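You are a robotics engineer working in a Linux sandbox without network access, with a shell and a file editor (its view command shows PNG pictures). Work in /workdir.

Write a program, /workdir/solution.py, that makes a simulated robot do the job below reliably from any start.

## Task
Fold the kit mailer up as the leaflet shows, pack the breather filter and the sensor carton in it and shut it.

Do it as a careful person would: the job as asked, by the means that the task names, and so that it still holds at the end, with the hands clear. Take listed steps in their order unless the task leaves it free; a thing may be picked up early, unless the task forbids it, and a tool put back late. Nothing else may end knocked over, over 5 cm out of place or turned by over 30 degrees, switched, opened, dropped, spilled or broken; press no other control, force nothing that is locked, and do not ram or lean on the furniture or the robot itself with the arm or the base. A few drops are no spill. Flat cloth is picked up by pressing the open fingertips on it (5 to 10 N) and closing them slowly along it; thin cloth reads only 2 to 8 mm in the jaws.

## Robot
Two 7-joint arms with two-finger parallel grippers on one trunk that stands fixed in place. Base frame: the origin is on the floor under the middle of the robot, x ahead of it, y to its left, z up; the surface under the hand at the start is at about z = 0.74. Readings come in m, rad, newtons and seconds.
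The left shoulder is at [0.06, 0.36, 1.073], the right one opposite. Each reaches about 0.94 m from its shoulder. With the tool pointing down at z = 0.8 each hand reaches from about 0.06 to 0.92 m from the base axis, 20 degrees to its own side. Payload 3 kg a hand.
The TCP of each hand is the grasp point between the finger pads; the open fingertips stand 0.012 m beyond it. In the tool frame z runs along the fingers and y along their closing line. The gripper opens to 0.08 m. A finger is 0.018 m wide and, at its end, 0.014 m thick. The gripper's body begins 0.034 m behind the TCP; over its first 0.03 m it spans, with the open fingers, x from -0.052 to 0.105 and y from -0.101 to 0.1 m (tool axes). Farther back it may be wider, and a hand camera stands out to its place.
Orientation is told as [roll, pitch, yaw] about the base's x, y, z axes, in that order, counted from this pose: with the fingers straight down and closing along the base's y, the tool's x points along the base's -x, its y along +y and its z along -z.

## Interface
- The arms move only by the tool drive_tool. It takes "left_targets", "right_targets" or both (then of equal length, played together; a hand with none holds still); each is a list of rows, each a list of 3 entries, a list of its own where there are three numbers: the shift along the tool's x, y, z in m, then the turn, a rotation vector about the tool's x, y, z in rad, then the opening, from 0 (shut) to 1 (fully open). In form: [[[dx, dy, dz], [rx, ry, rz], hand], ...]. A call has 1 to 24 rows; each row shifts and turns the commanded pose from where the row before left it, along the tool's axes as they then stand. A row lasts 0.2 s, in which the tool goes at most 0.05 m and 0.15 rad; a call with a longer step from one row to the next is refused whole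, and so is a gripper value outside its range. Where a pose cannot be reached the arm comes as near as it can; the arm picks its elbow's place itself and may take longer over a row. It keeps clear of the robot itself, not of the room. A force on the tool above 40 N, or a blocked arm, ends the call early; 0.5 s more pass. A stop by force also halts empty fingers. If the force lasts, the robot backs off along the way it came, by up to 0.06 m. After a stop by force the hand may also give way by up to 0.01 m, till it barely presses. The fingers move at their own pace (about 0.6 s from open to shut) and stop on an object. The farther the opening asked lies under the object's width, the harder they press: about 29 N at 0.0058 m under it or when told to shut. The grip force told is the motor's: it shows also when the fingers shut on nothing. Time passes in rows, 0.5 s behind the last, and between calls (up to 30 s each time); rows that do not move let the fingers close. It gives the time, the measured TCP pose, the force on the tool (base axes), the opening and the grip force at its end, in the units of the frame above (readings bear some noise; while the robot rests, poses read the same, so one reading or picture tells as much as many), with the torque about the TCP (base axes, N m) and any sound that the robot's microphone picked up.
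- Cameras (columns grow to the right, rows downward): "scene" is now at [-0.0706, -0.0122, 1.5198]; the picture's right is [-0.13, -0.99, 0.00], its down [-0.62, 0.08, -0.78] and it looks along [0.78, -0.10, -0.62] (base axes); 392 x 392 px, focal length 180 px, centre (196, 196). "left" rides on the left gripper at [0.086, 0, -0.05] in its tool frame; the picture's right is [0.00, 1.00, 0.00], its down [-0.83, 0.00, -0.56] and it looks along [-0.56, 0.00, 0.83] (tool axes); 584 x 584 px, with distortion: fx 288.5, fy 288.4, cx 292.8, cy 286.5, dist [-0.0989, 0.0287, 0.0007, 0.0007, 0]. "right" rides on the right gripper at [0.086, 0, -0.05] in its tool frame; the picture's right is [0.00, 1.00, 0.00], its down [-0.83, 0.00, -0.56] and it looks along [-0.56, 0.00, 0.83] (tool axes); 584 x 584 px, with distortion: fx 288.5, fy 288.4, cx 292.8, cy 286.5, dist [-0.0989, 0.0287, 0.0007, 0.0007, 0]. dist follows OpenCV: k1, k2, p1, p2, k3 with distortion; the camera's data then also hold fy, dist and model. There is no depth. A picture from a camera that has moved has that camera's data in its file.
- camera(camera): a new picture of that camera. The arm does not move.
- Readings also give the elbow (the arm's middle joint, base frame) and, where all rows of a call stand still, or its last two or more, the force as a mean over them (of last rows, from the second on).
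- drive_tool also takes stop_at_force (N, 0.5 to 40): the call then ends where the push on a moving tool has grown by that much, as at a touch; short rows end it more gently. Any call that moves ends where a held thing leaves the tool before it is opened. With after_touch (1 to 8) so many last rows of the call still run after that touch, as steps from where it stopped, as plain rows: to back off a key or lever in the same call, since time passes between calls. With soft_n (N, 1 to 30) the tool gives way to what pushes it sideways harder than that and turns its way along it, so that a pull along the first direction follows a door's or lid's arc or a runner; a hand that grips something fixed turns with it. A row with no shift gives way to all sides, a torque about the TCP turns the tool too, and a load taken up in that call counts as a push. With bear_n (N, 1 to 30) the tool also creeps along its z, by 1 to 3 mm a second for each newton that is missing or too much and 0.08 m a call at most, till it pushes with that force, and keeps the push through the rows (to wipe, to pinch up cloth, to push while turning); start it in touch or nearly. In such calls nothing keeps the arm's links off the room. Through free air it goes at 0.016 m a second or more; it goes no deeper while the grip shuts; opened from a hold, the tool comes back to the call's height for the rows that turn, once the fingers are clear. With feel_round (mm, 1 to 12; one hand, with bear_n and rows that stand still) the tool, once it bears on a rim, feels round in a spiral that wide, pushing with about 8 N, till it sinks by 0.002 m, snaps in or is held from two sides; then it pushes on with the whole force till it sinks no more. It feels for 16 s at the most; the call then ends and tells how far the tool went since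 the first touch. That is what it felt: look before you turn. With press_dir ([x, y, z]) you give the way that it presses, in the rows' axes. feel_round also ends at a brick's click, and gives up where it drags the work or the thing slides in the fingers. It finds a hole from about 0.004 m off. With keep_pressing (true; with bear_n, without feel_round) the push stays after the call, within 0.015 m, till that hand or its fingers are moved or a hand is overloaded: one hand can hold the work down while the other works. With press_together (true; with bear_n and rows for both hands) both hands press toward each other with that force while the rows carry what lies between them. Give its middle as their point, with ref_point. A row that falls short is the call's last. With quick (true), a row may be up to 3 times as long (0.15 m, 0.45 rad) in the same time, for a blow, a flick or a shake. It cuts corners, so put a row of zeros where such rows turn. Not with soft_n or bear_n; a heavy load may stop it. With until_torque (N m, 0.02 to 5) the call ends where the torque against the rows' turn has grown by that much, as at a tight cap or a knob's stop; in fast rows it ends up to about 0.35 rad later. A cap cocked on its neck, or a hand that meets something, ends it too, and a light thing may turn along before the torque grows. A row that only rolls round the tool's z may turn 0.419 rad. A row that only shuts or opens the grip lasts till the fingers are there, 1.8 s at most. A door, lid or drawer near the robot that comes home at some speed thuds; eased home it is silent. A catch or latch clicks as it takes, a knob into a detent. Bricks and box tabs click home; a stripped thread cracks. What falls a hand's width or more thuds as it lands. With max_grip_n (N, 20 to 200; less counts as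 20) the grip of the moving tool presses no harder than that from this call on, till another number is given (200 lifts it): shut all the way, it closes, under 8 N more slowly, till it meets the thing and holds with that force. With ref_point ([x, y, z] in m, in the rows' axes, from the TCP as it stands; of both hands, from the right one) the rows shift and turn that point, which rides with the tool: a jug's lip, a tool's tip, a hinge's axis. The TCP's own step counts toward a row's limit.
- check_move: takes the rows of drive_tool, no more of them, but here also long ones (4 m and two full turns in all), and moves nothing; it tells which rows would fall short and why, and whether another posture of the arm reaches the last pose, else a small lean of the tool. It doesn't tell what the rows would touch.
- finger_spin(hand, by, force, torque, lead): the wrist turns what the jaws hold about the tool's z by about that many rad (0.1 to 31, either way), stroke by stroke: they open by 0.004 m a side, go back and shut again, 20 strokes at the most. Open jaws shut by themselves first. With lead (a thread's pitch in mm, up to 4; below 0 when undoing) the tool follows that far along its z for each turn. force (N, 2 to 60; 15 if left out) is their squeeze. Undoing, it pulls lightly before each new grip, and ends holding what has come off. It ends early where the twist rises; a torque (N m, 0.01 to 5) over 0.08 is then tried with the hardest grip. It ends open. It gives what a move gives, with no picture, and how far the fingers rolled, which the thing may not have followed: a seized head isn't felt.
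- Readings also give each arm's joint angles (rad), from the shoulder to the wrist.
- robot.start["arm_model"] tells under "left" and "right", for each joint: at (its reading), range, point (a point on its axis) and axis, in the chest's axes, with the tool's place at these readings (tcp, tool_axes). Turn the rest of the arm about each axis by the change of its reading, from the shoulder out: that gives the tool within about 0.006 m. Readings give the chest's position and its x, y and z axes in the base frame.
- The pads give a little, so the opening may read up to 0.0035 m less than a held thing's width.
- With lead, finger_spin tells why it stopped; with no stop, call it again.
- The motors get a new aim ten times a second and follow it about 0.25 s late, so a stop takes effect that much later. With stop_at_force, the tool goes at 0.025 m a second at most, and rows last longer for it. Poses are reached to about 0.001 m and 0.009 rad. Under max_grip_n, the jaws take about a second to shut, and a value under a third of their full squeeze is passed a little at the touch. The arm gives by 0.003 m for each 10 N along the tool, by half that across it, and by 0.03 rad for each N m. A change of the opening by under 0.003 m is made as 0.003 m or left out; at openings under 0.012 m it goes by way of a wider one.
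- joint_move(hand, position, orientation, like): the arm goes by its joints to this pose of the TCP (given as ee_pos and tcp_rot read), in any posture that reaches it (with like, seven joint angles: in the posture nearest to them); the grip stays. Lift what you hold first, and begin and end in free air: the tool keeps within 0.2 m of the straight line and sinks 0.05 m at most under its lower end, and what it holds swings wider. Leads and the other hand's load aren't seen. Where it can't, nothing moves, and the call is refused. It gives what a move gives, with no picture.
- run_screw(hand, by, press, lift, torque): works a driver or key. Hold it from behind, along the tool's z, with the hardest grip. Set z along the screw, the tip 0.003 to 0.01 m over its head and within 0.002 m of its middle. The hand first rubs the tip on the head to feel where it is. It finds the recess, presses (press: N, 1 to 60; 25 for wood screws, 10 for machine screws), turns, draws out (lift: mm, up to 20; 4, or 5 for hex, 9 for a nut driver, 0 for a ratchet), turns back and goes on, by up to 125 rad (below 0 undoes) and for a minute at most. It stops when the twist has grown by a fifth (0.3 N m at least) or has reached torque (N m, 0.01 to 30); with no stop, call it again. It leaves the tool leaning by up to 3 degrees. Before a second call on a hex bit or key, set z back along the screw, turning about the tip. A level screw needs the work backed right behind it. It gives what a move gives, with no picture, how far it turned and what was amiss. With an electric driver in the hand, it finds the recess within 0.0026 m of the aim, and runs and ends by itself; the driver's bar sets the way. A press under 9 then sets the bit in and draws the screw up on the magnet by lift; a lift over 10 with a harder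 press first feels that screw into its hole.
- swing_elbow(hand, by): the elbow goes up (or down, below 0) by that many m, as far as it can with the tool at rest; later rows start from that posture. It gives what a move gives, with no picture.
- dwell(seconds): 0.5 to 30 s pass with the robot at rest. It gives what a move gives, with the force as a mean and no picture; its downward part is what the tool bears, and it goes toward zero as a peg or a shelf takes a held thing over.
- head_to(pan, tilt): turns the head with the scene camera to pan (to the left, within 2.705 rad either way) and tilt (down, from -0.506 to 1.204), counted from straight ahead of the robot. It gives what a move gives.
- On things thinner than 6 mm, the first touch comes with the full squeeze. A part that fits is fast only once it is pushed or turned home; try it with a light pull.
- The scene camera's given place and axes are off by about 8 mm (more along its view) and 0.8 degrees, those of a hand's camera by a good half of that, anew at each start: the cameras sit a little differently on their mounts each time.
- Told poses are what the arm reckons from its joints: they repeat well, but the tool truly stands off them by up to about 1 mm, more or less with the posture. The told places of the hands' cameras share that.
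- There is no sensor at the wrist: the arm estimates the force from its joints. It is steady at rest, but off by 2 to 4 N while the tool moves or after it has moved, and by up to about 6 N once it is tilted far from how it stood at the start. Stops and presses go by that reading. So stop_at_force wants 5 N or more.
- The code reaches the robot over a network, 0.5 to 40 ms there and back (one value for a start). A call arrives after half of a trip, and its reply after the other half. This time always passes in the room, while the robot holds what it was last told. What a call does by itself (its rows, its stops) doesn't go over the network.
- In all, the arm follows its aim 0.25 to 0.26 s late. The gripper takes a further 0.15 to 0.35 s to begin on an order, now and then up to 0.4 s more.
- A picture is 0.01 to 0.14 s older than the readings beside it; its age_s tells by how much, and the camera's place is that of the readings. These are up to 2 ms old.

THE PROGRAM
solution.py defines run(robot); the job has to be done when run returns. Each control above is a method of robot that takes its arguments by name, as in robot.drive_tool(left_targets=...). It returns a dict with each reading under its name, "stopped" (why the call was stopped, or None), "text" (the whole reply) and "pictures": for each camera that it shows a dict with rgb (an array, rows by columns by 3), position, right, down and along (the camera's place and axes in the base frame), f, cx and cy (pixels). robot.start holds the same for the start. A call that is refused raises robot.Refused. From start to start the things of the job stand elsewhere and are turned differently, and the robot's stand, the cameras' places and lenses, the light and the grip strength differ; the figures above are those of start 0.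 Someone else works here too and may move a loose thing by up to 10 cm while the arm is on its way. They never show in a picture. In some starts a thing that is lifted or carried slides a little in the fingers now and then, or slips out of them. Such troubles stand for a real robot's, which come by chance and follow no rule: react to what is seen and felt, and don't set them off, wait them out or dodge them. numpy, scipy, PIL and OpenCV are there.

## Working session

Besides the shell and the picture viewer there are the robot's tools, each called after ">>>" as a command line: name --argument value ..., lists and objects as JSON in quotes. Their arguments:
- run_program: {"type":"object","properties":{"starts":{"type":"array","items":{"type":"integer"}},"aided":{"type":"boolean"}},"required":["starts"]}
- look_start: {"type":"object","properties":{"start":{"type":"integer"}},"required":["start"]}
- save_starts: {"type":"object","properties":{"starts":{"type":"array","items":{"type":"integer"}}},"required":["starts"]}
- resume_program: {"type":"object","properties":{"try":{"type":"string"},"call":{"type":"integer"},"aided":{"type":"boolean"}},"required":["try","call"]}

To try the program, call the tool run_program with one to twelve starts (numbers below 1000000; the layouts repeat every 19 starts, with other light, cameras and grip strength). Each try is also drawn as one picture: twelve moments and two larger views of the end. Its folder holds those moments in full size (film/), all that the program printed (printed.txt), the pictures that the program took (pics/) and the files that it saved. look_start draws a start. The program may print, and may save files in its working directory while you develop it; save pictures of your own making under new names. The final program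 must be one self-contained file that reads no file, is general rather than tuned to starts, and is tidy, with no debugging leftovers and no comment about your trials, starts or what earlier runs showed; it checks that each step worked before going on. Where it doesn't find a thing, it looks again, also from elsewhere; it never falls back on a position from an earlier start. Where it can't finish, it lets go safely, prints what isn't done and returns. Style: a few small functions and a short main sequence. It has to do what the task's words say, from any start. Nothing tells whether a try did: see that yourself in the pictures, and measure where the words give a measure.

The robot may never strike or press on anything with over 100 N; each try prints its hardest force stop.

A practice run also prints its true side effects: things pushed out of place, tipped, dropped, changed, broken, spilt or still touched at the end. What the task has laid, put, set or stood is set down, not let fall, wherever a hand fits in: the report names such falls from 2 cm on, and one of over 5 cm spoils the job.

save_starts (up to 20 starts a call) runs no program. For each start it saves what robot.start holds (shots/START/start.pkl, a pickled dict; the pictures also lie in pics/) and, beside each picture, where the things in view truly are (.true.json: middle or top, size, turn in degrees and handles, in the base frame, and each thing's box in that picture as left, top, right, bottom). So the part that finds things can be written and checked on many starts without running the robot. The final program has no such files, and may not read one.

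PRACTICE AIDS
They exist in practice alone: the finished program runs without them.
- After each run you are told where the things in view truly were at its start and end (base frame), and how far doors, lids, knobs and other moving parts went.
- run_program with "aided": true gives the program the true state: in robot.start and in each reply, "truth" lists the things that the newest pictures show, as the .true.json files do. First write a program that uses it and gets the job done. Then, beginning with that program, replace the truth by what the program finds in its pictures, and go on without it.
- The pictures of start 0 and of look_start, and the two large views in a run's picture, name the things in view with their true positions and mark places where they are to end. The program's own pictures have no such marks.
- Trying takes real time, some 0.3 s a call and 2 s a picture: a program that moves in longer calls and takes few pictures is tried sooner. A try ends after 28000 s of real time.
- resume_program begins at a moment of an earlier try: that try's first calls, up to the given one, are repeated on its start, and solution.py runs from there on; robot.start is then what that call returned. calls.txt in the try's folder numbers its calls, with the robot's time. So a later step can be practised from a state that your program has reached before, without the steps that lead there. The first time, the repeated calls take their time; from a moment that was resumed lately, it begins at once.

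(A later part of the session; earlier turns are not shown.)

```bash
cd /workdir; cat src/c_*.py src/d_*.py
```

```text
# ---------------------------------------------------------------- pictures

class View:
    """A picture, its camera, and its pixels sorted by colour."""

    def __init__(self, camera, picture):
        self.camera = camera
        self.position = V(*picture['position']) * 1e3
        self.axes = np.array([picture['right'], picture['down'], picture['along']]).T
        self.focal = V(picture['f'], picture.get('fy', picture['f']))
        self.centre = V(picture['cx'], picture['cy']) - 0.5
        lens = np.vstack([np.c_[np.diag(self.focal), self.centre], UP])
        straight = cv2.undistort(picture['rgb'].astype('f4'), lens, V(*picture.get('dist', np.zeros(5))))
        smooth = cv2.GaussianBlur(straight, (0, 0), 0.6)
        self.redness = smooth[..., 0] - smooth[..., 1]
        red, green, blue = np.log(smooth + 6).transpose(2, 0, 1)
        self.warmth = red - green
        self.blueness = blue - green - np.median((blue - green)[self.warmth <= np.percentile(self.warmth, 15)])
        self.card = np.float32((self.warmth - self.blueness > 0.15) & (self.warmth > -0.05) & self.on_table(red.shape))
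        self.table = np.float32((self.warmth < -0.08) & (self.blueness < 0.16))
        self.blue = np.float32((self.blueness > 0.18) & (self.blueness - self.warmth > 0.4))

    def on_table(self, shape):
        """Which pixels look down at the table, not past it into the room."""
        rays = np.dstack([(np.dstack(np.indices(shape)[::-1]) - self.centre) / self.focal, np.ones(shape)]) @ self.axes.T
        spots = self.position + rays * (self.position[2] - TABLE) / np.maximum(-rays[..., 2:], 1e-3)
        return (np.abs(spots[..., :2] - (650, 0)) < 600).all(2)

    def project(self, points, mount):
        """Pixels of points in the base frame; mount says how the camera sits off its told place and axes."""
        local = ((points - self.position) @ self.axes - mount[:3]) @ Rotation.from_rotvec(np.radians(mount[3:])).as_matrix()
        return np.clip(local[..., :2] / np.maximum(local[..., 2:], 1), -3, 3) * self.focal + self.centre


def sample(image, pixels):
    pixels = pixels.astype('f4')
    return cv2.remap(image, pixels[..., 0], pixels[..., 1], cv2.INTER_LINEAR)


def rim(outline):
    """Points along a panel's outline on both its faces, and the outline's direction at each."""
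    points, ways = [], []
    for a, b in zip(np.array(outline, float), np.roll(outline, -1, 0)):
        length = np.linalg.norm(b - a)
        count = max(1, round(length / 7))
        points += [a + (b - a) * (k + 0.5) / count for k in range(count)]
        ways += [V(*(b - a) / length, 0)] * count
    return np.array([[(x, y, z) for x, y in points] for z in (0, CARD)]), np.array(ways)


RIMS = {name: rim(panel[3]) for name, panel in PANELS.items()}
CORNERS = {name: np.array([(x, y, z) for x, y in panel[3] for z in (0, CARD)]) for name, panel in PANELS.items()}
PLACE = ('x', 'y', 'turn')
ITEMS = {'filter': (40, (48, 40)), 'carton': (28, (45, 28))}  # height; width as it stands, and fallen over


class Mailer(dict):
    """What is known of the mailer: its place, the angles of its creases, and how the cameras sit."""

    def __missing__(self, key):
        return 0

    def place(self):
        return V(*(self[key] for key in PLACE))

    def holds(self, spots):
        """Whether these x and y of the base frame lie over the floor panel."""
        return (np.abs((spots - self.place()[:2]) @ rot('z', self['turn'])[:2, :2]) < (CREASE_X - 4, WALL_Y - 10)).all(-1)

    def mount(self, camera):
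        return V(*(self[camera, k] for k in range(6)))

    def pixels(self, view, panel, points):
        return view.project(to_base(self.place(), folded(panel, points, self)), self.mount(view.camera))

    def silhouette(self, view, zoom=1):
        mask = np.zeros([zoom * size for size in view.card.shape], np.uint8)
        for panel in PANELS:
            corners = self.pixels(view, panel, CORNERS[panel]) * zoom
            cv2.fillConvexPoly(mask, cv2.convexHull((corners * 16).round().astype('i4')), 1, shift=4)
        return mask

    def edges(self, view, reach):
        """The outline's points that stand against the table, each with the pixel where the card ends."""
        mask, found = self.silhouette(view, 5), []
        offsets = np.arange(-reach - 3, reach + 3.1, 0.5)
        for panel, (faces, ways) in RIMS.items():
            pixels = self.pixels(view, panel, faces)
            normals = (self.pixels(view, panel, faces[0] + ways) - pixels[0]) @ [[0, 1], [-1, 0]]
            normals /= np.linalg.norm(normals, axis=1, keepdims=True) + 1e-9
            normals *= np.sign(((pixels.mean(0) - pixels.mean((0, 1))) * normals).sum(1))[:, None]
            outer = (pixels * normals).sum(2).argmax(0), np.arange(len(ways))
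            lines = pixels[outer][:, None] + offsets[:, None] * normals[:, None]
            drop = -np.diff(sample(view.redness, lines))
            ends = (sample(view.card, lines)[:, :-11] > 0.5) & (sample(view.table, lines)[:, 11:] > 0.5)
            score = drop[:, 5:-5] * ends
            best = score.argmax(1) + 5
            free = ~sample(mask, 5 * lines[:, offsets > 0]).any(1)
            for k in np.flatnonzero(free & (score.max(1) > 1)):
                near = slice(best[k] - 3, best[k] + 4)
                offset = np.average(offsets[near] + 0.25, weights=np.maximum(drop[k, near], 0))
                found.append((panel, faces[outer][k], normals[k], pixels[outer][k] + offset * normals[k]))
        groups = {panel: [edge[1:] for edge in found if edge[0] == panel] for panel in PANELS}
        return [(view, panel, *map(np.array, zip(*group))) for panel, group in groups.items() if group]

    def fit(self, views, spreads, reaches=(14, 7, 4, 3)):
        """Refine the figures named in spreads on the outline; returns how many of its points then agree."""
        keys, prior, scale = list(spreads), V(*(self[key] for key in spreads)), V(*spreads.values())

        def misfit(values):
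            self.update(zip(keys, values))
            gaps = [((self.pixels(view, panel, points) - seen) * normals).sum(1)
                    for view, panel, points, normals, seen in edges]
            return np.concatenate(gaps + [(values - prior) / scale])

        values = prior
        for reach in reaches:
            edges = [edge for view in views for edge in self.edges(view, reach if view.camera != 'scene' else max(2, reach // 3))]
            values = least_squares(misfit, values + 1e-3, loss='cauchy', f_scale=reach / 5, x_scale=scale, max_nfev=12).x
            values = np.where(np.abs(values - prior) < 6 * scale, values, prior)
            gaps = misfit(values)[:-len(keys)]
        return int((np.abs(gaps) < 1).sum())

    def overlap(self, views):
        """How much card, less table, the silhouette covers."""
        return sum(int(view.card[mask].sum()) - int(view.table[mask].sum())
                   for view in views for mask in [self.silhouette(view) > 0])

    def scan(self, views, key, span):
        """Change one figure, by up to span either way, if that plainly suits the pictures better."""
        now = self[key]
        changes = [by for by in np.linspace(-span, span, 13) if key in PLACE or by >= 0 or now + by > -20]
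        self[key] = now + max(changes, key=lambda by: Mailer({**self, key: now + by}).overlap(views) - 60 * abs(by / span) ** 0.5)

    def locate(self, views, creases, expected):
        """Fit the place and these creases from several first guesses; returns how well the best fit agrees."""
        guesses = [Mailer({**self, **expected})]
        for start, spans in ((expected, (12,)), (expected, (30, 10)), (expected, (90, 30, 10)), ({}, (30, 10))):
            guesses.append(Mailer({**self, **start}))
            for span in spans:
                for key in (*creases, *PLACE):
                    guesses[-1].scan(views, key, span / 3 if key == 'turn' else span)
        spreads = {'x': 15, 'y': 15, 'turn': 5, **dict.fromkeys(creases, 8)}
        scores = [guess.fit(views, spreads, (14, 7, 4, 3) if guess is guesses[0] else (6, 4, 3)) for guess in guesses]
        best = np.argmax([score + guess.overlap(views) / 10 + 15 * (guess is guesses[0]) for score, guess in zip(scores, guesses)])
        self.update(guesses[best])
        return scores[best]

    def from_above(self, view, colour, height, grid):
        """A colour class of the picture, laid on the plane at that height; grid holds x and y in the base frame."""
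        return sample(colour, view.project(np.dstack([*grid, np.full(grid[0].shape, TABLE + height)]), self.mount(view.camera)))


def find_blank(mailer, view):
    """Lay the flat blank's shape, turned all ways, over the card that the scene camera sees."""
    cell = 4
    grid = np.mgrid[-150:1250:cell, -750:750:cell]
    card = mailer.from_above(view, view.card, CARD, grid)
    best = (-np.inf,)
    for turn in range(-120, 240, 3):
        shape = np.zeros((171, 171), np.uint8)
        for panel in PANELS:
            outline = (CORNERS[panel] @ rot('z', turn).T)[::2, 1::-1] / cell + 85
            cv2.fillPoly(shape, [(outline * 16).astype('i4')], 1, shift=4)
        margin = cv2.dilate(shape, np.ones((11, 11))) - shape
        _, score, _, (column, row) = cv2.minMaxLoc(cv2.matchTemplate(card, (shape - 1.0 * margin).astype('f4'), cv2.TM_CCORR))
        best = max(best, (score / shape.sum(), *grid[:, row + 85, column + 85], turn))
    mailer.update(zip(PLACE, best[1:]))
    return best[0] > 0.6


def near_edge(mailer, views):
    """The x of the table's near edge: where, coming from the robot, the green begins."""
    grid = np.mgrid[100:520:1, -400:400:10]
    green = sum(mailer.from_above(view, view.table, 0, grid).mean(1) for view in views)
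    return 100 + 20 + np.correlate(green, np.repeat([-1, 1], 20)).argmax()


def find_items(mailer, view):
    """The blue things in a hand camera's picture, by name: x, y, the turn of the long side, and the width."""
    grid = np.mgrid[240:1000:1.5, -580:580:1.5]
    in_tray = mailer.holds(np.dstack(grid)) & (mailer['left inner'] > 80)
    found = {}
    for name, (height, widths) in ITEMS.items():
        blueness = mailer.from_above(view, view.blueness, height, grid)
        blue = (mailer.from_above(view, view.blue, height, grid) > 0.5) | (in_tray & (blueness > 0.08))
        if name == 'filter':
            blue &= blueness > 0.42
        elif found:
            blue &= np.linalg.norm(np.dstack(grid) - found['filter'][:2], axis=2) > 48
        blue = cv2.morphologyEx(blue.astype('u1'), cv2.MORPH_OPEN, np.ones((2, 2)))
        count, blobs = cv2.connectedComponents(cv2.dilate(blue, np.ones((27, 27))))
        for cells in sorted(((blobs == k) & (blue > 0) for k in range(1, count)), key=np.sum):
            (x, y), (a, b), turn = cv2.minAreaRect(grid[:, cells].T.astype('f4'))
            length, width, turn = (a, b, turn) if a > b else (b, a, turn + 90)
            if 22 < width < 75 and 40 < length < 115 and (np.percentile(blueness[cells], 90) > 0.45) == (name == 'filter'):
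                upright_filter = name == 'filter' and cells.sum() * 1.5 ** 2 > 1400
                width = widths[0] if upright_filter else min(widths, key=lambda known: abs(known - width))
                found[name] = V(x, y, 0 if upright_filter else turn, width)
    return found



# ---------------------------------------------------------------- looking

BASE = V(0, 0, 0)


class Job:
    """The arms and all that has been seen."""

    def __init__(self, robot):
        self.arms = Arms(robot)
        self.mailer = Mailer()
        self.items = {}
        self.edge = None
        self.holder = None

    def view(self, camera):
        return View(camera, self.arms.call('camera', camera=camera)['pictures'][camera])

    def views_from(self, poses):
        """Bring these hands to rest at their poses and take their pictures."""
        self.arms.move_both({hand: [there, there] for hand, there in poses.items()})
        return [self.view(hand) for hand in poses]

    def look(self, *creases, low=False, **expected):
        """Measure the mailer's place and these creases with the free hands; later poses count from that place."""
        mailer, arms = self.mailer, self.arms
        hands = [hand for hand in HANDS if hand != self.holder]
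        aside, height, lean = (290, 170, 16) if low else (190, 380, 0)
        for x in (30, -40, 100):
            arms.place = V(*mailer.place()[:2], np.clip(mailer['turn'], -20, 20))
            views = self.views_from({h: pose((x, aside * SIDE[h], height), rot('x', -lean * SIDE[h]) @ ACROSS[h], 80) for h in hands})
            seen = Mailer(mailer)
            if seen.locate(views + [self.view('scene')], [*creases, *expected], expected) > 100:
                mailer.update(seen)
                arms.place = mailer.place()
                return views
        raise Failed('the mailer cannot be made out')

    def expect(self, least, **angles):
        """Look at creases that should now stand at these angles, and fail if one stands under `least`."""
        self.look(**angles)
        for crease in least:
            if self.mailer[crease] < least[crease]:
                raise Failed(f'the {crease} crease stands at {self.mailer[crease]:.0f} degrees')

    def look_at_item(self, name):
        """Find an item from straight above, searching the table if it is not where it was; returns the hand."""
        arms = self.arms
        arms.place = BASE
        spots = [(x, y) for y in (250, -250, 450, -450) for x in (650, 400)]
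        if name in self.items:
            spots = [self.items[name][:2]] + sorted(spots, key=lambda spot: np.linalg.norm(spot - self.items[name][:2]))
        for _ in range(10):
            if not spots:
                break
            x, y = spots.pop(0)
            hand = 'left' if y > 0 else 'right'
            if abs(arms.pose(OTHER[hand])[0][1] - y) < 300:
                arms.home(OTHER[hand])
            point = within_reach(hand, V(x, y - 86 * SIDE[hand], 290))
            view, = self.views_from({hand: pose(point, ACROSS[hand], 80)})
            seen = find_items(self.mailer, view).get(name)
            if seen is not None:
                self.items[name] = seen
                if np.linalg.norm(seen[:2] - (x, y)) < 35:
                    return hand
                spots.insert(0, seen[:2])
        raise Failed(f'the {name} cannot be found')


def from_shoulder(hand, point):
    return V(point[0] - 60, point[1] - 360 * SIDE[hand], 0)


def within_reach(hand, point):
    way = from_shoulder(hand, point)
    return point - way * max(0, 1 - 700 / np.linalg.norm(way))


def survey(job):
    """Find the blank, the table's edge and the items, and true up the cameras on the blank's outline."""
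    arms, mailer = job.arms, job.mailer
    for pan, tilt in ((0, 0.85), (0.25, 0.7), (-0.25, 0.7), (0, 1.0)):
        arms.home(*HANDS)
        arms.call('head_to', pan=pan, tilt=tilt)
        scene = job.view('scene')
        mailer.clear()
        if not find_blank(mailer, scene):
            continue
        x, y, _ = to_base(mailer.place(), (60, 0, 0))
        views = job.views_from({h: pose((x - 80, y + 160 * SIDE[h], 350), DOWN) for h in HANDS})
        views += job.views_from({h: pose((x + 20, y + 230 * SIDE[h], 350), ACROSS[h]) for h in HANDS})
        spreads = {'x': 20, 'y': 20, 'turn': 5}
        mailer.fit(views + [scene], spreads, (24, 12))
        for camera in HANDS + ('scene',):
            spreads.update({(camera, k): 6 if k < 3 else 0.6 for k in range(6)})
        mailer.fit(views + [scene], spreads)
        if all(Mailer(mailer).fit([view], {'x': 0.1}, (3,)) > 60 for view in views + [scene]):
            job.edge = near_edge(mailer, views[2:])
            for view in views:
                job.items.update(find_items(mailer, view))
            return
    raise Failed('the blank cannot be made out')


# ---------------------------------------------------------------- carrying the items

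GRIP_HEIGHT = 17.5


def holds(arms, hand, width):
    return arms.reading[hand + '_gripper_force'] > 3 and abs(arms.width(hand) - width) < 5


def pick_up(job, name, hand):
    """Grip an item lightly by its sides; returns the hand's axes that will hold it square to the robot."""
    arms, s = job.arms, SIDE[hand]
    x, y, turn, width = job.items[name]
    level = rot('z', s * ((s * turn + 130) % 180 - 130))
    way = from_shoulder(hand, (x, y))
    lean = rot('y', -np.clip((np.linalg.norm(way) - 720) / 5, 0, 18) * np.sign(way @ level[:, 0]))
    axes = level @ lean @ DOWN
    view, = job.views_from({hand: pose((x, y, 95), axes, 80)})
    seen = find_items(job.mailer, view).get(name)
    if seen is None or np.linalg.norm(seen[:2] - (x, y)) > 20:
        raise Failed(f'the {name} has been moved')
    grip = pose((x, y, GRIP_HEIGHT + CARD * job.mailer.holds(V(x, y))), axes, width + 26)
    if not arms.attempt(hand, grip, 10, stop_at_force=10):
        raise Failed(f'the fingers met something at the {name}')
    arms.grip(hand, width - 3, max_grip_n=20)
    if not holds(arms, hand, width):
        raise Failed(f'the fingers missed the {name}')
    return lean @ DOWN


def set_down(job, name, hand, way, down):
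    """Carry the held item along the way, lower it to its pose and let go of it."""
    arms, width = job.arms, job.items[name][3]
    arrived = arms.attempt(hand, way + [shifted(down, 9 * UP)], 25) and arms.attempt(hand, down, 1.5)
    job.items[name][:2] = arms.measured(hand)[0][:2]
    held = holds(arms, hand, width)
    if held and not arrived:
        arms.attempt(hand, shifted(arms.pose(hand), (GRIP_HEIGHT - arms.height(hand)) * UP), 5, stop_at_force=6)
    arms.grip(hand, width + 14, max_grip_n=200)
    arms.nudge(hand, (120 - arms.height(hand)) * UP, 30)
    if not (arrived and held):
        raise Failed(f'the {name} did not get to its place')


def stand_aside(job, name):
    """Stand an item out of the way of the blank and the hands, carrying it low."""
    hand = job.look_at_item(name)
    axes = pick_up(job, name, hand)
    spot = V(590, 430 * SIDE[hand])
    if any(np.linalg.norm(seen[:2] - spot) < 130 for other, seen in job.items.items() if other != name):
        spot = V(460, 480 * SIDE[hand])
    down = pose((*spot, GRIP_HEIGHT), axes)
    set_down(job, name, hand, [shifted(job.arms.pose(hand), 14 * UP), shifted(down, 14 * UP)], down)
    job.arms.nudge(hand, 150 * UP, 40)


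def carry_in(job, name, hand, y):
    """Take an item over the side wall, lifting it no sooner than need be, and set it on the mailer's floor."""
    arms = job.arms
    axes = pick_up(job, name, hand)
    arms.place = job.mailer.place()
    start = arms.pose(hand)
    way = [shifted(start, 75 * UP)]
    if abs(start[0][1]) > 290:
        beside = pose((-10, 290 * SIDE[hand], GRIP_HEIGHT + 14), axes)
        way = [shifted(start, 14 * UP), beside, pose((-10, 200 * SIDE[hand], 98), axes)]
    way += [pose((-10, y, 98), axes), pose((0, y, 88), axes)]
    set_down(job, name, hand, way, pose((0, y, GRIP_HEIGHT + CARD), axes))
    arms.move(hand, pose((-40, 290 * SIDE[hand], 150), DOWN))


def pack(job, name):
    """Put an item in the mailer, the filter to the left and the carton to the right."""
    def in_place(seen):
        return seen is not None and np.linalg.norm(from_base(mailer.place(), (*seen[:2], TABLE)) - (0, y, 0)) < 22

    mailer = job.mailer
    hand, y = job.look_at_item(name), {'filter': 44, 'carton': -42}[name]
    if not in_place(job.items[name]):
        carry_in(job, name, hand, y)
    if not any(in_place(find_items(mailer, view).get(name)) for view in job.look('lid')):
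        raise Failed(f'the {name} is not seen in the mailer')
```

```bash
cd /workdir; cat src/e_*.py
```

```text
# ---------------------------------------------------------------- the front and back walls

def hold_down(arms, hand, point, lean, force):
    """Bring the open fingertips, leaning outward, down on the mailer till they bear on it with that force."""
    s = np.sign(point[1])
    axes = rot('x', -lean * s) @ rot('z', -90 * s) @ DOWN
    arms.move(hand, [pose(point + (0, aside * s, height), axes, 80) for aside, height in ((60, 145), (30, 75), (0, 18))])
    arms.nudge(hand, -15 * UP, 5)
    free = arms.force(hand)
    arms.nudge(hand, -4.5 * UP, 0.5)
    for _ in range(3):
        arms.nudge(hand, np.clip((arms.force(hand) - free - force * UP) * 0.34, -5, 5), 3)


def far_edge(crease, way, radius, axes):
    """Poses for the side of the shut fingertips at a panel's far edge: `gap` off it, and `depth` below it."""
    def at(angle, gap, depth):
        point = arc(crease, way, radius, angle) + gap * V(*way, 0) - (depth + CARD / 2) * UP
        return pose(point, axes, 0, (*(-np.round(way @ axes[:2, :2]) * (9, FINGER)), TIP))

    return at


def prise_up(arms, hand, edge):
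    """Press the fingertip on a flat panel's far edge, just over the table, and lift it till it stays a little open."""
    arms.move(hand, [edge(0, 7, -height) for height in (80, 25, 14, 9, 6, 4.5)])
    before = arms.height(hand)
    arms.move(hand, edge(0, 7, 1.2), 0.4)
    hover = 4.5 - (before - arms.height(hand)) + 0.7
    arms.move(hand, [edge(0, 7, -hover), edge(0, -7, -hover)], 1.2)
    arms.move(hand, edge(0, -7, -4.5), 1.5)
    arms.move(hand, [edge(angle, -7, 1.5) for angle in np.linspace(4, 40, 19)])
    arms.move(hand, [edge(28, -4, 1.5), edge(20, -2, 1.5), edge(18, 14, -20)], 15)


def against(point, normal, axes):
    """The shut fingertips against the face of card whose middle plane has this point and this normal."""
    return pose(point + normal * (CARD / 2 + np.abs(normal @ axes[:, :2]) @ (9, FINGER)), axes, 0)


def raise_front(job):
    """Stand the front wall up, bending it far over so that it stays up."""
    def on_face(angle):
        lean, aside = blend(angle, (90, 120), (8, 22), (0, 20))
        point = arc(crease, (-1, 0), 49, angle) - CARD / 2 * V(sin(angle), 0, cos(angle))
        return pose(point + (4, aside * s, 0), rot('x', -lean * s) @ upright, 0, (0, s * FINGER, TIP))

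    arms, mailer = job.arms, job.mailer
    job.look('front')
    s = 1 if sin(mailer['turn']) > 0 else -1
    hand = 'right' if sin(mailer['turn']) > s * cos(mailer['turn']) else 'left'
    crease, upright = (-CREASE_X, -85 * s), rot('z', -90 * s) @ DOWN
    edge = far_edge(crease, (-1, 0), LID_X - CREASE_X, rot('y', 2) @ rot('x', -5 * s) @ upright)
    arms.home(*HANDS)
    hold_down(arms, OTHER[hand], V(50, -152 * s, CARD + 4.2), 28, 26)
    job.holder = OTHER[hand]
    if mailer['front'] < 9:
        arms.move(hand, pose((-150, 60 * s, 200), upright, 0))
        prise_up(arms, hand, edge)
        arms.nudge(hand, (0, 80 * s, 150), 30)
        job.expect({'front': 9}, front=17)
    rest = min(mailer['front'], 80)
    depth = min(12, rest - 3.5)
    arms.move(hand, [pose((-150, 60 * s, 200), upright, 0), edge(rest, 12, -60), edge(rest, 9, -10)])
    arms.move(hand, [edge(rest, 7, depth), edge(rest, -4, depth)], 3)
    arms.move(hand, [edge(a, -4, np.interp(a, (45, 70), (depth, 13))) for a in np.arange(rest + 4, 88, 4)], 5)
    arms.move(hand, [on_face(a) for a in (*range(95, 151, 5), 153, 156)], 5)
    arms.wait(6)
    arms.move(hand, [on_face(a) for a in range(150, 90, -10)], 8)
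    arms.nudge(hand, (-30, 0, 5), 8)
    arms.nudge(hand, (-20, 80 * s, 90), 30)
    arms.nudge(job.holder, 120 * UP, 30)
    job.holder = None
    arms.home(*HANDS)
    job.expect({'front': 65}, front=85)


def pull_back_up(arms, mailer):
    """Prise the lid up a little, take its flap between the jaws and swing the back wall up by it."""
    def scooping(angle, gap=0):
        lean, opening = blend(angle, (12, 34), (18, 25), (60, 24))
        point = arc((LID_X - 3, -20), (1, 0), END_X - LID_X, angle) + (gap, 0, 0)
        return pose(point, rot('y', lean) @ ACROSS['left'], opening, (0, opening / 2, TIP - 16))

    def pinching(back):
        lid, flap = blend(back, (5, 20, 110), (25, 25, 22), (35, 25, -22))
        point = folded('flap', (END_X - 8, -20, CARD / 2), {'back': back, 'lid': lid, 'flap': flap}) - (3, 0, 0)
        return pose(point, rot('y', 90 - back - lid - flap) @ ACROSS['left'], at=(0, 0, 0))

    rest = mailer['back'] + mailer['lid']
    if rest < 8:
        prise_up(arms, 'left', far_edge((LID_X, -50), (1, 0), END_X - LID_X, rot('y', -4) @ rot('x', -3) @ ACROSS['left']))
        rest = 10
    arms.move('left', [shifted(scooping(rest, 12), 50 * UP), scooping(rest, 12)], 15)
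    arms.move('left', [scooping(a, -2) for a in np.linspace(rest, 34, 14)], 5)
    arms.pinch('left')
    arms.move('left', [pinching(a) for a in (*range(10, 111, 5), *range(100, 59, -10))], 20)
    arms.grip('left', 30)
    arms.nudge('left', 60 * UP, 30)


def raise_back(job):
    """Stand the back wall up with the lid on it, bending it far over so that it stays up."""
    def on_face(angle, reach):
        axes = rot('y', np.interp(angle, (45, 100), (12, 30))) @ DOWN
        return against(arc((CREASE_X, -20), (1, 0), reach, angle), V(sin(angle), 0, -cos(angle)), axes)

    arms, mailer = job.arms, job.mailer
    arms.home(*HANDS)
    hold_down(arms, 'right', V(0, -192, CARD + 2.3), 15, 24)
    arms.move('left', pose((250, 40, 280), ACROSS['left'], 0))
    if mailer['back'] < 40:
        pull_back_up(arms, mailer)
    arms.move('left', [on_face(65, 300), on_face(47, 275), on_face(43, 222)])
    arms.move('left', [on_face(a, 215) for a in range(50, 121, 5)], 22)
    arms.move('left', [on_face(120, 180), on_face(121, 150), on_face(122, 120), on_face(124, 90), on_face(126, 64)], 20)
    arms.move('left', [on_face(a, 49) for a in range(130, 151, 5)], 5)
    arms.move('left', on_face(166, 49), 1)
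    arms.wait(2)
    arms.move('left', [on_face(a, 52) for a in (145, 135, 125)], 10)
    arms.move('left', [on_face(122, 120), *(on_face(a, 235) for a in range(120, 74, -10)), on_face(72, 300)], 30)
    arms.home('left')
    arms.nudge('right', 110 * UP)
    arms.home('right')
    mailer.update({f'{hand} {end} ear': -10 for hand in HANDS for end in ('front', 'back')})
    job.expect({'back': 75}, back=90, lid=16, front=80, flap=0)


# ---------------------------------------------------------------- holding the mailer

def take_hold(job, hand, way, grip):
    """Pinch upright card and bear down on it; then the other hand lets go."""
    arms = job.arms
    arms.move(hand, way)
    arms.move(hand, (*grip[:2], 20), 3)
    arms.pinch(hand)
    arms.nudge(hand, -7 * UP, 1.5)
    if job.holder:
        let_go(job)
    job.holder = hand


def aside(arms, hand):
    """The hand's pose moved up and out to its own side, not too near its shoulder."""
    point, axes, opening = arms.pose(hand)
    x, y, z = to_base(arms.place, point)
    return from_base(arms.place, (max(x + 20, 430), y + 130 * SIDE[hand], z + 40)), axes, opening


def let_go(job):
    arms, hand = job.arms, job.holder
    arms.nudge(hand, 7 * UP, 2)
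    arms.grip(hand, 34)
    job.holder = None
    arms.nudge(hand, 60 * UP)
    arms.attempt(hand, aside(arms, hand))
    arms.home(hand)


def pinch_front(job, hand, s):
    """Hold the mailer by that half of its front wall."""
    if job.holder != hand:
        axes = rot('x', -15 * s) @ rot('z', -90 * s) @ DOWN
        way = [pose(point, axes, 60) for point in ((-76, 145 * s, 150), (-76, 60 * s, 100), (-76, 60 * s, 43))]
        take_hold(job, hand, way, pose((-CREASE_X, 60 * s, 43), axes))
        job.mailer['front'] = 90


def slide_to(job, goal):
    """Slide the held mailer to that place."""
    arms, hand, start = job.arms, job.holder, job.mailer.place()
    arms.nudge(hand, 9 * UP, 2)
    point, axes, _ = arms.pose(hand)
    arms.move(hand, [(from_base(start, to_base(place, point)), rot('z', place[2] - start[2]) @ axes, None)
                     for place in np.linspace(start, goal, 7)], 14, 3.5)
    job.mailer.update(zip(PLACE, goal))
    arms.place = goal
    arms.nudge(hand, -9 * UP, 1.5)


def lay_square(job):
    """Bring the blank square to the robot, and so near that the lid's far edge is in reach."""
    x = np.clip(430, job.edge + 76, job.edge + 105)
    goal = V(x, np.interp(x, (350, 446), (20, 90)), 0)
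    hand = 'right' if job.mailer['turn'] > 0 else 'left'
    pinch_front(job, hand, SIDE[hand] if abs(job.mailer['turn']) < 150 else -SIDE[hand])
    slide_to(job, goal)
    put_down(job)
    if (np.abs(job.mailer.place() - goal) > (12, 25, 6)).any():
        raise Failed('the blank did not get to its place')


def hold_front(job, hand):
    """Hold the mailer by its front wall, and bring it to where both hands work well."""
    if job.holder != hand:
        pinch_front(job, hand, SIDE[hand])
        goal = V(min(520, job.edge + 255), 15, 0)
        if (np.abs(job.mailer.place() - goal) > (20, 20, 5)).any():
            slide_to(job, goal)
        job.look('back', 'lid')


def hold_flap(job, hand):
    """Hold the mailer by the flap of its upright lid."""
    s = SIDE[hand]
    axes = rot('x', -18 * s) @ ACROSS[hand]
    if job.holder != hand:
        point = folded('flap', (FLAP_X + 22, 60 * s, CARD / 2), job.mailer)
        way = [pose(point + by, axes, 70) for by in ((-30, 170 * s, 70), (0, 25 * s, 70), (0, 0, 0))]
        job.mailer.update(lid=90 - job.mailer['back'], flap=0)
        take_hold(job, hand, way, pose(folded('flap', (FLAP_X + 22, 60 * s, CARD / 2), job.mailer), axes))


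# ---------------------------------------------------------------- ears and wings

SWING_ANGLES = (-10, 25, 45, 65, 90, 130, 160)
EAR_RADIUS, EAR_HEIGHT = (48, 48, 46, 44, 44, 44, 44), (22, 26, 26, 26, 29, 34, 34)
SWINGS = {  # at those angles: the crease's x and y; the fingertips' radius and height; the hand's turn and leans
    'front ear': ([-CREASE_X] * 7, [EAR_Y] * 7, EAR_RADIUS, EAR_HEIGHT, [90] * 7, [15] * 7, [0] * 7),
    'back ear': ([CREASE_X] * 7, [EAR_Y] * 7, EAR_RADIUS, EAR_HEIGHT,
                 (0, 0, 45, 90, 90, 90, 90), (30, 30, 30, 20, 15, 8, 8), (0, 0, 12, 22, 22, 15, 15)),
    'wing': ((68.5, 68.5, 68.5, 68.5, 69, 72, 73), [WING_Y] * 7, (40, 40, 40, 40, 38, 34, 32), [150] * 7,
             (0, 0, 30, 70, 90, 90, 90), (20, 20, 20, 20, 15, 10, 10), (0, 0, 5, 15, 24, 30, 32)),
}


def pushing(hand, part, angle):
    """The shut fingertips on the outer face of an upright ear or wing that stands at this angle."""
    s = SIDE[hand]
    x, y, radius, height, turn, outward, backward = blend(angle, SWING_ANGLES, *SWINGS[part])
    along, normal = V(-np.sign(x) * sin(angle), s * cos(angle), 0), V(np.sign(x) * cos(angle), s * sin(angle), 0)
    axes = rot('x', -s * outward) @ rot('y', -backward) @ rot('z', s * turn) @ ACROSS[hand]
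    return against(V(x, s * y, height) + radius * along, normal, axes)


def stand_by(arms, hand, axes):
    arms.move(hand, pose((-30, 270 * SIDE[hand], 140), axes, 0))


def fold_ears(job, hand):
    """Swing this side's ears in, bending them far over so that they stay square."""
    arms = job.arms
    hold_front(job, OTHER[hand])
    for part in ('front ear', 'back ear'):
        if job.mailer[f'{hand} {part}'] < 70:
            start = shifted(pushing(hand, part, -30), (25 if part == 'back ear' else -8, 0, 0))
            stand_by(arms, hand, start[1])
            arms.move(hand, [shifted(start, (0, 50 * SIDE[hand], 75)), start])
            arms.move(hand, [pushing(hand, part, a) for a in np.arange(-30, 167, 7)], 9)
            arms.wait(1)
            arms.move(hand, [pushing(hand, part, a) for a in np.linspace(166, 70, 6)], 15)
            arms.nudge(hand, 50 * UP)
            job.mailer[f'{hand} {part}'] = 90
    stand_by(arms, hand, DOWN)
    ears = [f'{hand} front ear', f'{hand} back ear']
    job.expect(dict.fromkeys(ears, 70), back=80, lid=job.mailer['lid'], **dict.fromkeys(ears, 90))


def fold_wing(job, hand):
    """Swing a wing of the lid in, bending it far over so that it stays square."""
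    arms, s, wing = job.arms, SIDE[hand], f'{hand} wing'
    hold_flap(job, OTHER[hand])
    start = pushing(hand, 'wing', -25)
    arms.move(hand, [shifted(start, (-40, 130 * s, 30)), shifted(start, (0, 60 * s, 20)), start])
    arms.move(hand, [pushing(hand, 'wing', a) for a in range(-17, 152, 7)], 9)
    arms.wait(15)
    arms.move(hand, [pushing(hand, 'wing', a) for a in np.linspace(145, 70, 9)], 12)
    arms.nudge(hand, (-20, 120 * s, 40), 40)
    job.mailer[wing] = 93


# ---------------------------------------------------------------- the side walls

def true_up_back(job, hand):
    """Pinch a folded back ear, pull the back wall upright by it, and lean the hand to bend the lid back."""
    def at(angle, lean, opening=0, lift=0):
        point = arc((CREASE_X, EAR_Y * SIDE[hand]), (1, 0), 32, angle) + 45 * V(-sin(angle), 0, cos(angle))
        return pose(point + lift * UP, rot('y', lean) @ DOWN, opening)

    arms, now = job.arms, job.mailer['back']
    way = [at(now, -8, 44, lift) for lift in (75, 45, 0)]
    arms.move(hand, [shifted(way[0], (-30, 40 * SIDE[hand], 0))] + way[1:], 25)
    arms.pinch(hand)
    arms.move(hand, at(90, -4), 3, 3)
    if job.mailer['lid'] > 3:
        arms.attempt(hand, [at(90, lean, 0, -3) for lean in range(0, 23, 2)])
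    arms.move(hand, [at(90, 8, 0, -3), at(90, -6, 0, -7)], 3, 3)
    arms.wait(1)
    arms.move(hand, at(90, -6, 0, -2), 3)
    arms.grip(hand, 30)
    arms.nudge(hand, (-20, 0, 70))
    stand_by(arms, hand, DOWN)
    job.expect({}, back=88, lid=1)


def roll_side(arms, hand, x):
    """Catch a side wall's edge while the other hand lifts the mailer, swing it up and roll it over the ears."""
    def catching(angle, gap):
        lean, depth = blend(angle, (8, 24, 45, 80), (0, 18, 30, 18), (10, 14, 12, 11))
        return raised_to(2.5, far_edge(crease, (0, s), 132.8, rot('x', -lean * s) @ DOWN)(angle, gap, depth))

    def on_inner(outer, top, inner, lean, opening):
        angles = {f'{hand} outer': outer, f'{hand} top': top, f'{hand} inner': inner}
        point = folded(f'{hand} inner', (x, 222.2 * s, 0), angles)
        return pose(point, rot('x', -lean * s) @ DOWN, opening, (0, -s * (opening / 2 + FINGER), TIP))

    def inner_pad(y, height, opening):
        return pose((x, s * y, height), DOWN, opening, (0, -s * opening / 2, TIP))

    s = SIDE[hand]
    crease = (x, s * WALL_Y)
    holding = arms.pose(OTHER[hand])
    arms.move(hand, [shifted(catching(0, 12), 60 * UP), shifted(catching(0, 12), 12 * UP)])
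    arms.move_both({hand: catching(0, 12), OTHER[hand]: shifted(holding, 23 * UP)}, 3)
    arms.move(hand, catching(0, -4), 2)
    arms.move_both({hand: catching(7, -5), OTHER[hand]: holding}, 3)
    arms.move(hand, [catching(a, -6) for a in range(12, 81, 4)], 10)
    arms.move(hand, [on_inner(78, 17, 15, 10, 0), on_inner(86, 19, 17, 0, 0)], 8)
    arms.move(hand, on_inner(86, 19, 17, 0, 78), 8)
    arms.move(hand, [on_inner(91, a, a, 0, 78) for a in (24, 30, 35, 40, 44.5)], 8)
    arms.move(hand, [inner_pad(68, 54, 78), inner_pad(68, 50, 52)], 5)
    arms.move(hand, inner_pad(66, 30, 52), 6)
    arms.move(hand, [inner_pad(111 - opening, 26, opening) for opening in (48, 40, 32, 24, 16)], 1.5)


def seat_tabs(arms, hand, x):
    """Squeeze the rolled wall flat to bring its two tabs over their slots, and push it down till they click."""
    def at(height, opening, lean=0):
        return pose((x, 104.7 * s, height + 9), rot('x', lean * s) @ DOWN, opening, (0, 0, TIP - 9))

    s = SIDE[hand]
    for lean in (0, 0, 0, 8) * 3:
        arms.attempt(hand, [at(25, 0, -3), at(29, 0, -3)], 0.6, max_grip_n=200)
        if abs(arms.width(hand) - 3 * CARD) < 2:
            arms.attempt(hand, [at(25, 0), at(21, 0, lean), at(11, 0, lean), at(20, 0)], 1, max_grip_n=20)
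            arms.attempt(hand, [at(24, 26), at(10, 26)], 1, max_grip_n=200)
            arms.move(hand, at(25, 26), 3)
            if arms.clicks >= 2:
                arms.move(hand, [at(25, 40), at(95, 40)], 15)
                return
    raise Failed(f'the {hand} tabs do not click')


def lock_side(job, hand):
    """Raise, roll and lock a side wall."""
    arms, mailer = job.arms, job.mailer
    creases = [f'{hand} {part}' for part in ('outer', 'top', 'inner')]
    if mailer[creases[0]] > 80:
        return
    if mailer[creases[0]] > 25:
        raise Failed(f'the {hand} wall stands half rolled')
    hold_front(job, OTHER[hand])
    stand_by(arms, hand, DOWN)
    for _ in range(3):
        if mailer['back'] < 83 or mailer['back'] + mailer['lid'] > 94:
            true_up_back(job, hand)
    mailer.update(dict.fromkeys(creases, 0))
    arms.clicks = 0
    roll_side(arms, hand, -35)
    seat_tabs(arms, hand, -35)
    stand_by(arms, hand, DOWN)
    mailer.update(dict.fromkeys(creases + ['back'], 90))
    job.look('lid')


def put_down(job):
    """Let go of the mailer and look at it with both hands."""
    if job.holder:
        let_go(job)
    job.arms.home(*HANDS)
    job.look('lid')


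# ---------------------------------------------------------------- the lid

def crease_flap(job):
    """Pinch the flap and bend it forward by turning the hand."""
    def at(lid, flap, press):
        angles = {'back': 90, 'lid': lid, 'flap': flap}
        point = folded('flap', (FLAP_X + 22, 60, CARD / 2), angles) - press * V(-sin(lid), 0, cos(lid))
        return pose(point, rot('y', -lid - flap) @ rot('x', -18) @ ACROSS['left'])

    arms = job.arms
    hold_flap(job, 'left')
    arms.move('left', [at(lid, 0, 8) for lid in (0, -5, -10, -15)], 10, 4.5)
    arms.move('left', [at(-15, flap, 8) for flap in range(10, 81, 10)], 10, 5)
    arms.move('left', [at(*stop) for stop in ((-15, 65, 8), (-15, 42, 8), (-10, 42, 8), (-4, 42, 8), (-4, 42, 0))], 10, 5)
    arms.grip('left', 30)
    job.holder = None
    arms.nudge('left', -50 * arms.pose('left')[1][:, 2], 25)
    arms.move('left', pose((-40, 230, 280), ACROSS['left']))


def fold_lid_edges(job):
    """Fold the lid's wings in, and then its flap."""
    wings = {f'{hand} wing': 93 for hand in HANDS}
    for hand, wing in zip(HANDS, wings):
        if job.mailer[wing] < 89:
            fold_wing(job, hand)
    crease_flap(job)
    job.expect({'flap': 25, **dict.fromkeys(wings, 87.5)}, lid=-6, flap=42, **wings)


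def straddling(lid, flap, on_flap, on_lid, gap=0):
    """One fingertip on the flap and one on the lid, each that far from the crease between them."""
    angles = {'back': 90, 'lid': lid, 'flap': flap}
    front, rear = folded('flap', (FLAP_X + on_flap, 0, 0), angles), folded('lid', (FLAP_X - on_lid, 0, -gap), angles)
    lean = bearing(rear[0] - front[0], front[2] - rear[2])
    return pose((front + rear) / 2, rot('y', lean) @ ACROSS['left'], np.linalg.norm(rear - front))


def on_lid(angle, lean, opening, lift=0):
    """The open fingertips on the lid, toward its front edge."""
    point = folded('lid', (FLAP_X - 58, 0, 0), {'back': 90, 'lid': angle}) + lift * UP
    return pose(point, rot('y', lean) @ ACROSS['left'], opening, (0, opening / 2, TIP))


def tuck_flap_in(arms, lid, flap):
    """Fold the flap under, swing the lid down with it and let the flap in behind the front wall."""
    def on_flap_tip(angle):
        point = folded('flap', (END_X, 0, 0), {'back': 90, 'lid': lid, 'flap': angle})
        return pose(point, rot('y', -lid) @ ACROSS['left'], 60, (0, -40, TIP))

    arms.move('left', [shifted(on_flap_tip(flap), height * UP) for height in (50, 10)])
    arms.move('left', [on_flap_tip(a) for a in np.linspace(flap, 90, 6)], 4)
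    folding = ((100, 46, 12, 8), (110, 45, 22, 4), (120, 43, 33, 1), (130, 42, 42), (140, 42, 42))
    arms.move('left', [straddling(lid, *stop) for stop in folding], 4, 4.5)
    arms.wait(4)
    arms.move('left', [straddling(a, 130, 42, 42) for a in np.linspace(lid, 40, 10)[1:]], 8, 3.5)
    arms.place = arms.place + (6, 0, 0)  # pushing the flap slides the mailer back a little
    arms.move('left', [straddling(a, 128, 42, 42) for a in range(44, 69, 4)], 8, 3.5)
    letting_in = ((69, 120, 36, 45), (71, 112, 29, 49), (73, 104, 21, 54), (74, 92, 12, 58))
    arms.move('left', [straddling(*stop) for stop in letting_in] + [on_lid(74, 10, 72), on_lid(74, 18, 72)], 4, 3.5)


def shut_lid(job):
    """Tuck the flap in and press the lid home."""
    arms, mailer = job.arms, job.mailer
    x, _, z = folded('lid', (FLAP_X, 0, CARD / 2), mailer) - arc((CREASE_X, 0), (1, 0), LID_X - CREASE_X, 90)
    lid = bearing(z, -x)
    if lid < 25:
        tuck_flap_in(arms, lid, mailer['flap'])
    elif lid > 74:
        arms.move('left', on_lid(78, 14, 60, 60))
    else:
        raise Failed('the lid stands half shut')
    arms.move('left', [on_lid(78, 14, 60), on_lid(84, 8, 52), on_lid(90, 0, 48)], 3, 3.5)
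    arms.move('left', on_lid(90, 0, 48, -6), 1)
    arms.move('left', on_lid(90, 0, 48, 15), 3)
    arms.nudge('left', 100 * UP)
    arms.move_both({hand: pose((0, 290 * SIDE[hand], 200), ACROSS[hand]) for hand in HANDS})
    mailer.update(zip(PLACE, arms.place), back=90, flap=90)
    job.expect({'lid': 86}, lid=90, low=True)
```

```bash
cd /workdir; cat src/f_*.py; cat dev/hook.py; cat sm; cat lg
```

```text
# ---------------------------------------------------------------- the job

STEPS = (
    ('find the blank', survey),
    ('stand the carton aside', stand_aside, 'carton'),
    ('stand the filter aside', stand_aside, 'filter'),
    ('raise the front wall', raise_front),
    ('lay the blank square', lay_square),
    ('raise the back wall', raise_back),
    ('fold the left ears', fold_ears, 'left'),
    ('fold the right ears', fold_ears, 'right'),
    ('lock the right side wall', lock_side, 'right'),
    ('lock the left side wall', lock_side, 'left'),
    ('let go of the tray', put_down),
    ('pack the carton', pack, 'carton'),
    ('pack the filter', pack, 'filter'),
    ('fold the wings and the flap', fold_lid_edges),
    ('shut the lid', shut_lid),
)


def withdraw(job):
    """Let go of everything and take both hands out of the way."""
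    arms = job.arms
    for hand in sorted(HANDS, key=lambda hand: hand == job.holder):
        arms.settle(hand)
        if arms.height(hand) < 270:
            if arms.width(hand) > 1:
                arms.grip(hand, min(80, arms.width(hand) + 25), max_grip_n=200)
            start = arms.pose(hand)
            back = shifted(start, -70 * start[1][:, 2])
            arms.attempt(hand, [back, shifted(back, (0, 30 * SIDE[hand], max(0, 280 - back[0][2])))], 25)
    job.holder = None
    arms.home(*HANDS)


def perform(job, name, step, *arguments):
    """Do a step, starting it afresh when it fails; tells whether it is done."""
    for attempt in range(4):
        try:
            if attempt and job.edge:
                job.look(*(crease for crease in PANELS if crease in job.mailer))
            step(job, *arguments)
            return True
        except (Failed, job.arms.robot.Refused) as trouble:
            print(f'{name}: {trouble}')
            withdraw(job)
    return False


def run(robot):
    job = Job(robot)
    for number, step in enumerate(STEPS):
        if not perform(job, *step):
            print('Not done:', ', '.join(name for name, *_ in STEPS[number:]))
            return
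    withdraw(job)
    print('The mailer is folded, packed and shut.')


# ================================================================ dev hook
import pickle, base64, inspect, time
np.set_printoptions(suppress=True, precision=1)
def log(*a):
    with open('log.txt', 'a') as f: print(*a, file=f)
NAMES = {'front wall': 'front', 'back wall': 'back', 'lid': 'lid', 'tuck flap': 'flap'}
for _h in HANDS:
    NAMES.update({f'{_h} front ear': f'{_h} front ear', f'{_h} back ear': f'{_h} back ear', f'{_h} outer wall': f'{_h} outer', f'{_h} wall top': f'{_h} top', f'{_h} inner wall': f'{_h} inner', f'{_h} lid wing': f'{_h} wing'})
ab = lambda n: ''.join(w[0] for w in n.split()) if ' ' in n else n
class D: n = 0; A = {}; shown = {}; place = None; items = {}; pics = []; step = ''; told = V(0, 0, 0)
def digest(reply):
    T = reply.get('truth') or []
    if isinstance(T, dict): T = T['things']
    T = {t['name']: t for t in T}
    D.A.update({NAMES[n[11:]]: t['now'] for n, t in T.items() if 'now' in t and n[11:] in NAMES})
    for k, n in (('filter', 'breather filter'), ('carton', 'sensor carton')):
        if n in T: D.items[k] = V(*(V(*T[n]['centre']) * 1e3 - TABLE * UP), T[n]['yaw'], T[n]['tilt'])
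    if 'kit mailer' in T:
        m = T['kit mailer']; th = m['yaw'] + 90; L = [((0, 0), m['centre'][:2])]
        for n, t in T.items():
            k = {'left outer wall': (0, 108.2), 'right outer wall': (0, -108.2), 'back wall': (66.4, 0), 'front wall': (-66.4, 0)}.get(n[11:])
            if k: L.append((k, t['pivot'][:2]))
        A = np.array([a for a, _ in L], float); W = np.array([w for _, w in L]) * 1e3
        if len(L) > 2:
            a = A - A.mean(0); w = W - W.mean(0); th = bearing((a * w).sum(), (a[:, 0] * w[:, 1] - a[:, 1] * w[:, 0]).sum())
        D.place = V(*(W.mean(0) - rot('z', th)[:2, :2] @ A.mean(0)), th); D.tilt = m['tilt']
def dplace(a, b):
    d = a - b; d[2] = (d[2] + 180) % 360 - 180; return d
def caller():
    for f in inspect.stack()[2:]:
        if f.function not in ('move', 'move_both', 'drive', 'call', 'attempt', 'nudge', 'grip', 'pinch', 'wait', '_call', '_drive', '_chunked', '<listcomp>', '<dictcomp>', 'note'): return f'{f.function}:{f.lineno}'
_call0 = Arms.call
def _call(self, control, **kw):
    r = _call0(self, control, **kw); D.n += 1; digest(r)
    notes = [re.sub(r'\(the readings.*|; the commanded pose is now.*', '', l) for l in r['text'].split('\n') if re.match('heard|stopped|.* hand out of', l)]
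    if notes: log(f'  {D.n} !', caller(), *[n[:150] for n in notes])
    if control == 'camera': D.pics.append((kw['camera'], r['pictures'][kw['camera']]))
    return r
Arms.call = _call
def _samples(poly):
    c = np.array(poly, np.float32); lo, hi = c.min(0), c.max(0)
    pts = [(x, y) for x in np.arange(lo[0], hi[0], 10) for y in np.arange(lo[1], hi[1], 10) if cv2.pointPolygonTest(c, (float(x), float(y)), False) >= 0]
    for a, d in zip(c, np.roll(c, -1, 0)): pts += list(np.linspace(a, d, 2 + int(np.linalg.norm(d - a) / 5)))
    return np.c_[np.array(pts), np.full(len(pts), 1.5)]
SAMPLES = {n: _samples(v[3]) for n, v in PANELS.items()}
BOXES = {'body': ((0, 0, -73), (22, 102, 39)), 'link': ((0, 0, -160), (36, 36, 60)), 'cam': ((90, 0, -68), (17, 13, 17))}
_drive0 = Arms.drive
def _drive(self, paths, step, turn, **o):
    before = dict(self.aim); near = {}
    if D.place is not None and step > 14:
        names = list(SAMPLES); cloud = np.vstack([to_base(D.place, folded(n, SAMPLES[n], D.A)) for n in names]); owner = np.repeat(names, [len(SAMPLES[n]) for n in names])
        for h, path in paths.items():
            p0, R0, g = before[h]
            for p, R, g1 in path:
                g = g if g1 is None else g1
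                rv = Rotation.from_matrix(R0.T @ R).as_rotvec(); m = 1 + int(max(np.linalg.norm(p - p0) / 20, np.linalg.norm(rv) / .15))
                for f in np.arange(1, m + 1) / m:
                    q = (cloud - p0 - f * (p - p0)) @ (R0 @ Rotation.from_rotvec(rv * f).as_matrix())
                    for part, (c, e) in BOXES.items():
                        d = np.abs(q - c) - e; d = np.linalg.norm(np.maximum(d, 0), axis=1) + np.minimum(d.max(1), 0) - 1.5; i = d.argmin()
                        key = f'{h[0]}.{part}/{ab(owner[i])}'
                        if d[i] < near.get(key, 0): near[key] = d[i]
                p0, R0 = p, R
    out = _drive0(self, paths, step, turn, **o)
    ch = [f'{ab(n)}={a:.0f}' for n, a in D.A.items() if abs(a - D.shown.get(n, 0)) > 2.5]
    D.shown.update({n: a for n, a in D.A.items() if abs(a - D.shown.get(n, 0)) > 2.5})
    if D.place is not None and np.abs(dplace(D.place, D.told)).max() > 2:
        D.told = D.place; ch.append(f'@{D.place}' + (f' t{D.tilt}' if D.tilt > 1 else ''))
    F = [f'{h[0]}{from_base(self.place, self.measured(h)[0] + TIP * self.measured(h)[1][:, 2]).round()} F{self.force(h).round()}' + (f' w{self.width(h):.0f}/{self.reading[h + "_gripper_force"]:.0f}' if self.reading[h + '_gripper_force'] > 3 and self.width(h) > 1 else '') for h in HANDS if h in paths or np.linalg.norm(self.force(h)) > 20]
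    if ch or near or VERBOSE(D.step) or any(np.linalg.norm(self.force(h)) > 32 for h in HANDS):
        log(f'  {D.n}', caller(), *ch, *F, *[f'NEAR {k} {d:.0f}' for k, d in near.items()])
    return out
def _chunked(self, paths, step, turn, **o):
    n = len(next(iter(paths.values())))
    if not (CHUNK and caller().split(':')[0] in CHUNK and n > 3): return _drive(self, paths, step, turn, **o)
    for k in range(0, n, 2):
        out = _drive(self, {h: p[k:k + 2] for h, p in paths.items()}, step, turn, **o)
        if out is not None: return out + k
Arms.drive = _chunked
_look0 = Job.look
def _look(self, *creases, low=False, **expected):
    t = time.process_time(); before = dict(self.mailer)
    try: return _look0(self, *creases, low=low, **expected)
    finally:
        m = self.mailer; creases = (*creases, *expected)
        log(f'  {D.n} LOOK', m.place(), 'err', dplace(m.place(), D.place) if D.place is not None else '', *[f"{ab(c)}={m[c]:.0f}({D.A.get(c, np.nan):.0f})" for c in creases], f'n={D.inliers} {time.process_time() - t:.0f}s')
        pickle.dump(dict(before=before, after=dict(m), creases=creases, expected=expected, pics=D.pics[-3 + bool(self.holder):], A=dict(D.A), place=D.place, items=dict(D.items)), open(f'look{D.n:03d}.pkl', 'wb'))
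Job.look = _look
_locate0 = Mailer.locate
def _locate(self, *a, **k):
    D.inliers = _locate0(self, *a, **k); return D.inliers
Mailer.locate = _locate
_items0 = find_items
def find_items(mailer, view):
    r = _items0(mailer, view)
    log(f'  {D.n} items', *[f'{k} {v} ' + (f'err{v[:2] - D.items[k][:2]} {(v[2] - D.items[k][3] + 90) % 180 - 90:.0f} z{D.items[k][2]:.0f}' if k in D.items else '') for k, v in r.items()])
    pickle.dump(dict(mailer=dict(mailer), pic=[p for p in D.pics[-6:] if np.allclose(V(*p[1]['position']) * 1e3, view.position)][-1], items=dict(D.items)), open(f'item{D.n:03d}_{view.camera}_{int(view.position[0])}.pkl', 'wb'))
    return r
_withdraw0 = withdraw
def withdraw(job):
    log(f'  {D.n} WITHDRAW')
    if not RETRY and D.step != 'end':
        job.view('scene'); raise SystemExit
    _withdraw0(job)
def print(*a, file=None, _p=print):
    if file is None: log('PRINT', *a)
    _p(*a, file=file)
def run(robot):
    job = Job(robot); first = 0; digest(robot.start)
    if STATE:
        S = pickle.loads(base64.b64decode(STATE)); first = S['first']; D.n = S['n']; D.A = {**S['A'], **D.A}; D.shown = dict(D.A)
        job.mailer.update(S['mailer']); job.items, job.edge, job.holder = S['items'], S['edge'], S['holder']; job.arms.aim, job.arms.place, job.arms.clicks = S['aim'], S['place'], S.get('clicks', 0)
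    try:
        for number in range(first, len(STEPS)):
            D.step = STEPS[number][0]
            log(f'== {number} {D.step} call {D.n} t={job.arms.reading["clock"]:.0f}', *([f'edge {job.edge} err', dplace(job.mailer.place(), D.place) if D.place is not None else job.mailer.place()] if number == 1 else []))
            pickle.dump(dict(first=number, n=D.n, A=D.A, mailer=dict(job.mailer), items=job.items, edge=job.edge, holder=job.holder, clicks=job.arms.clicks, aim=job.arms.aim, place=job.arms.place), open(f'state{number}.pkl', 'wb'))
            if number == LAST: return
            if not perform(job, *STEPS[number]): log('GAVE UP'); return
        D.step = 'end'; withdraw(job); job.view('scene')
        log('DONE', job.arms.reading['clock'], {ab(k): round(v) for k, v in D.A.items()}, D.items)
    except SystemExit: pass
#!/bin/bash
# sm N [pattern]: summary of the last N run folders
cd /workdir; for D in $(ls -d runs/* | tail -${1:-1}); do echo "# $D"; grep " ! \|PRINT\|DONE\|WITHDRAW.*x\|${2:-####}" $D/log.txt | grep -v "heard: click\|roll_side.*held thing left" | cut -c1-${3:-170}; grep "^==" $D/log.txt | tail -1; grep -A12 Traceback $D/printed.txt; done
#!/bin/bash
cd /workdir; for D in $(ls -d runs/* | tail -${1:-1}); do echo $D; cat $D/log.txt | cut -c1-${2:-220}; grep -A12 Traceback $D/printed.txt; done
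```

```bash
cd /workdir; ./mk2 retry v=shut; tail -5 solution.py; ls runs | tail -8
```

```text
STATE=None
LAST=99
RETRY=True
CHUNK=['']
VERBOSE=lambda step: any(w in step for w in ['shut'])
126_start15
127_start14
127_start19
127_start21
127_start25
127_start27
127_start7
128_start27
```

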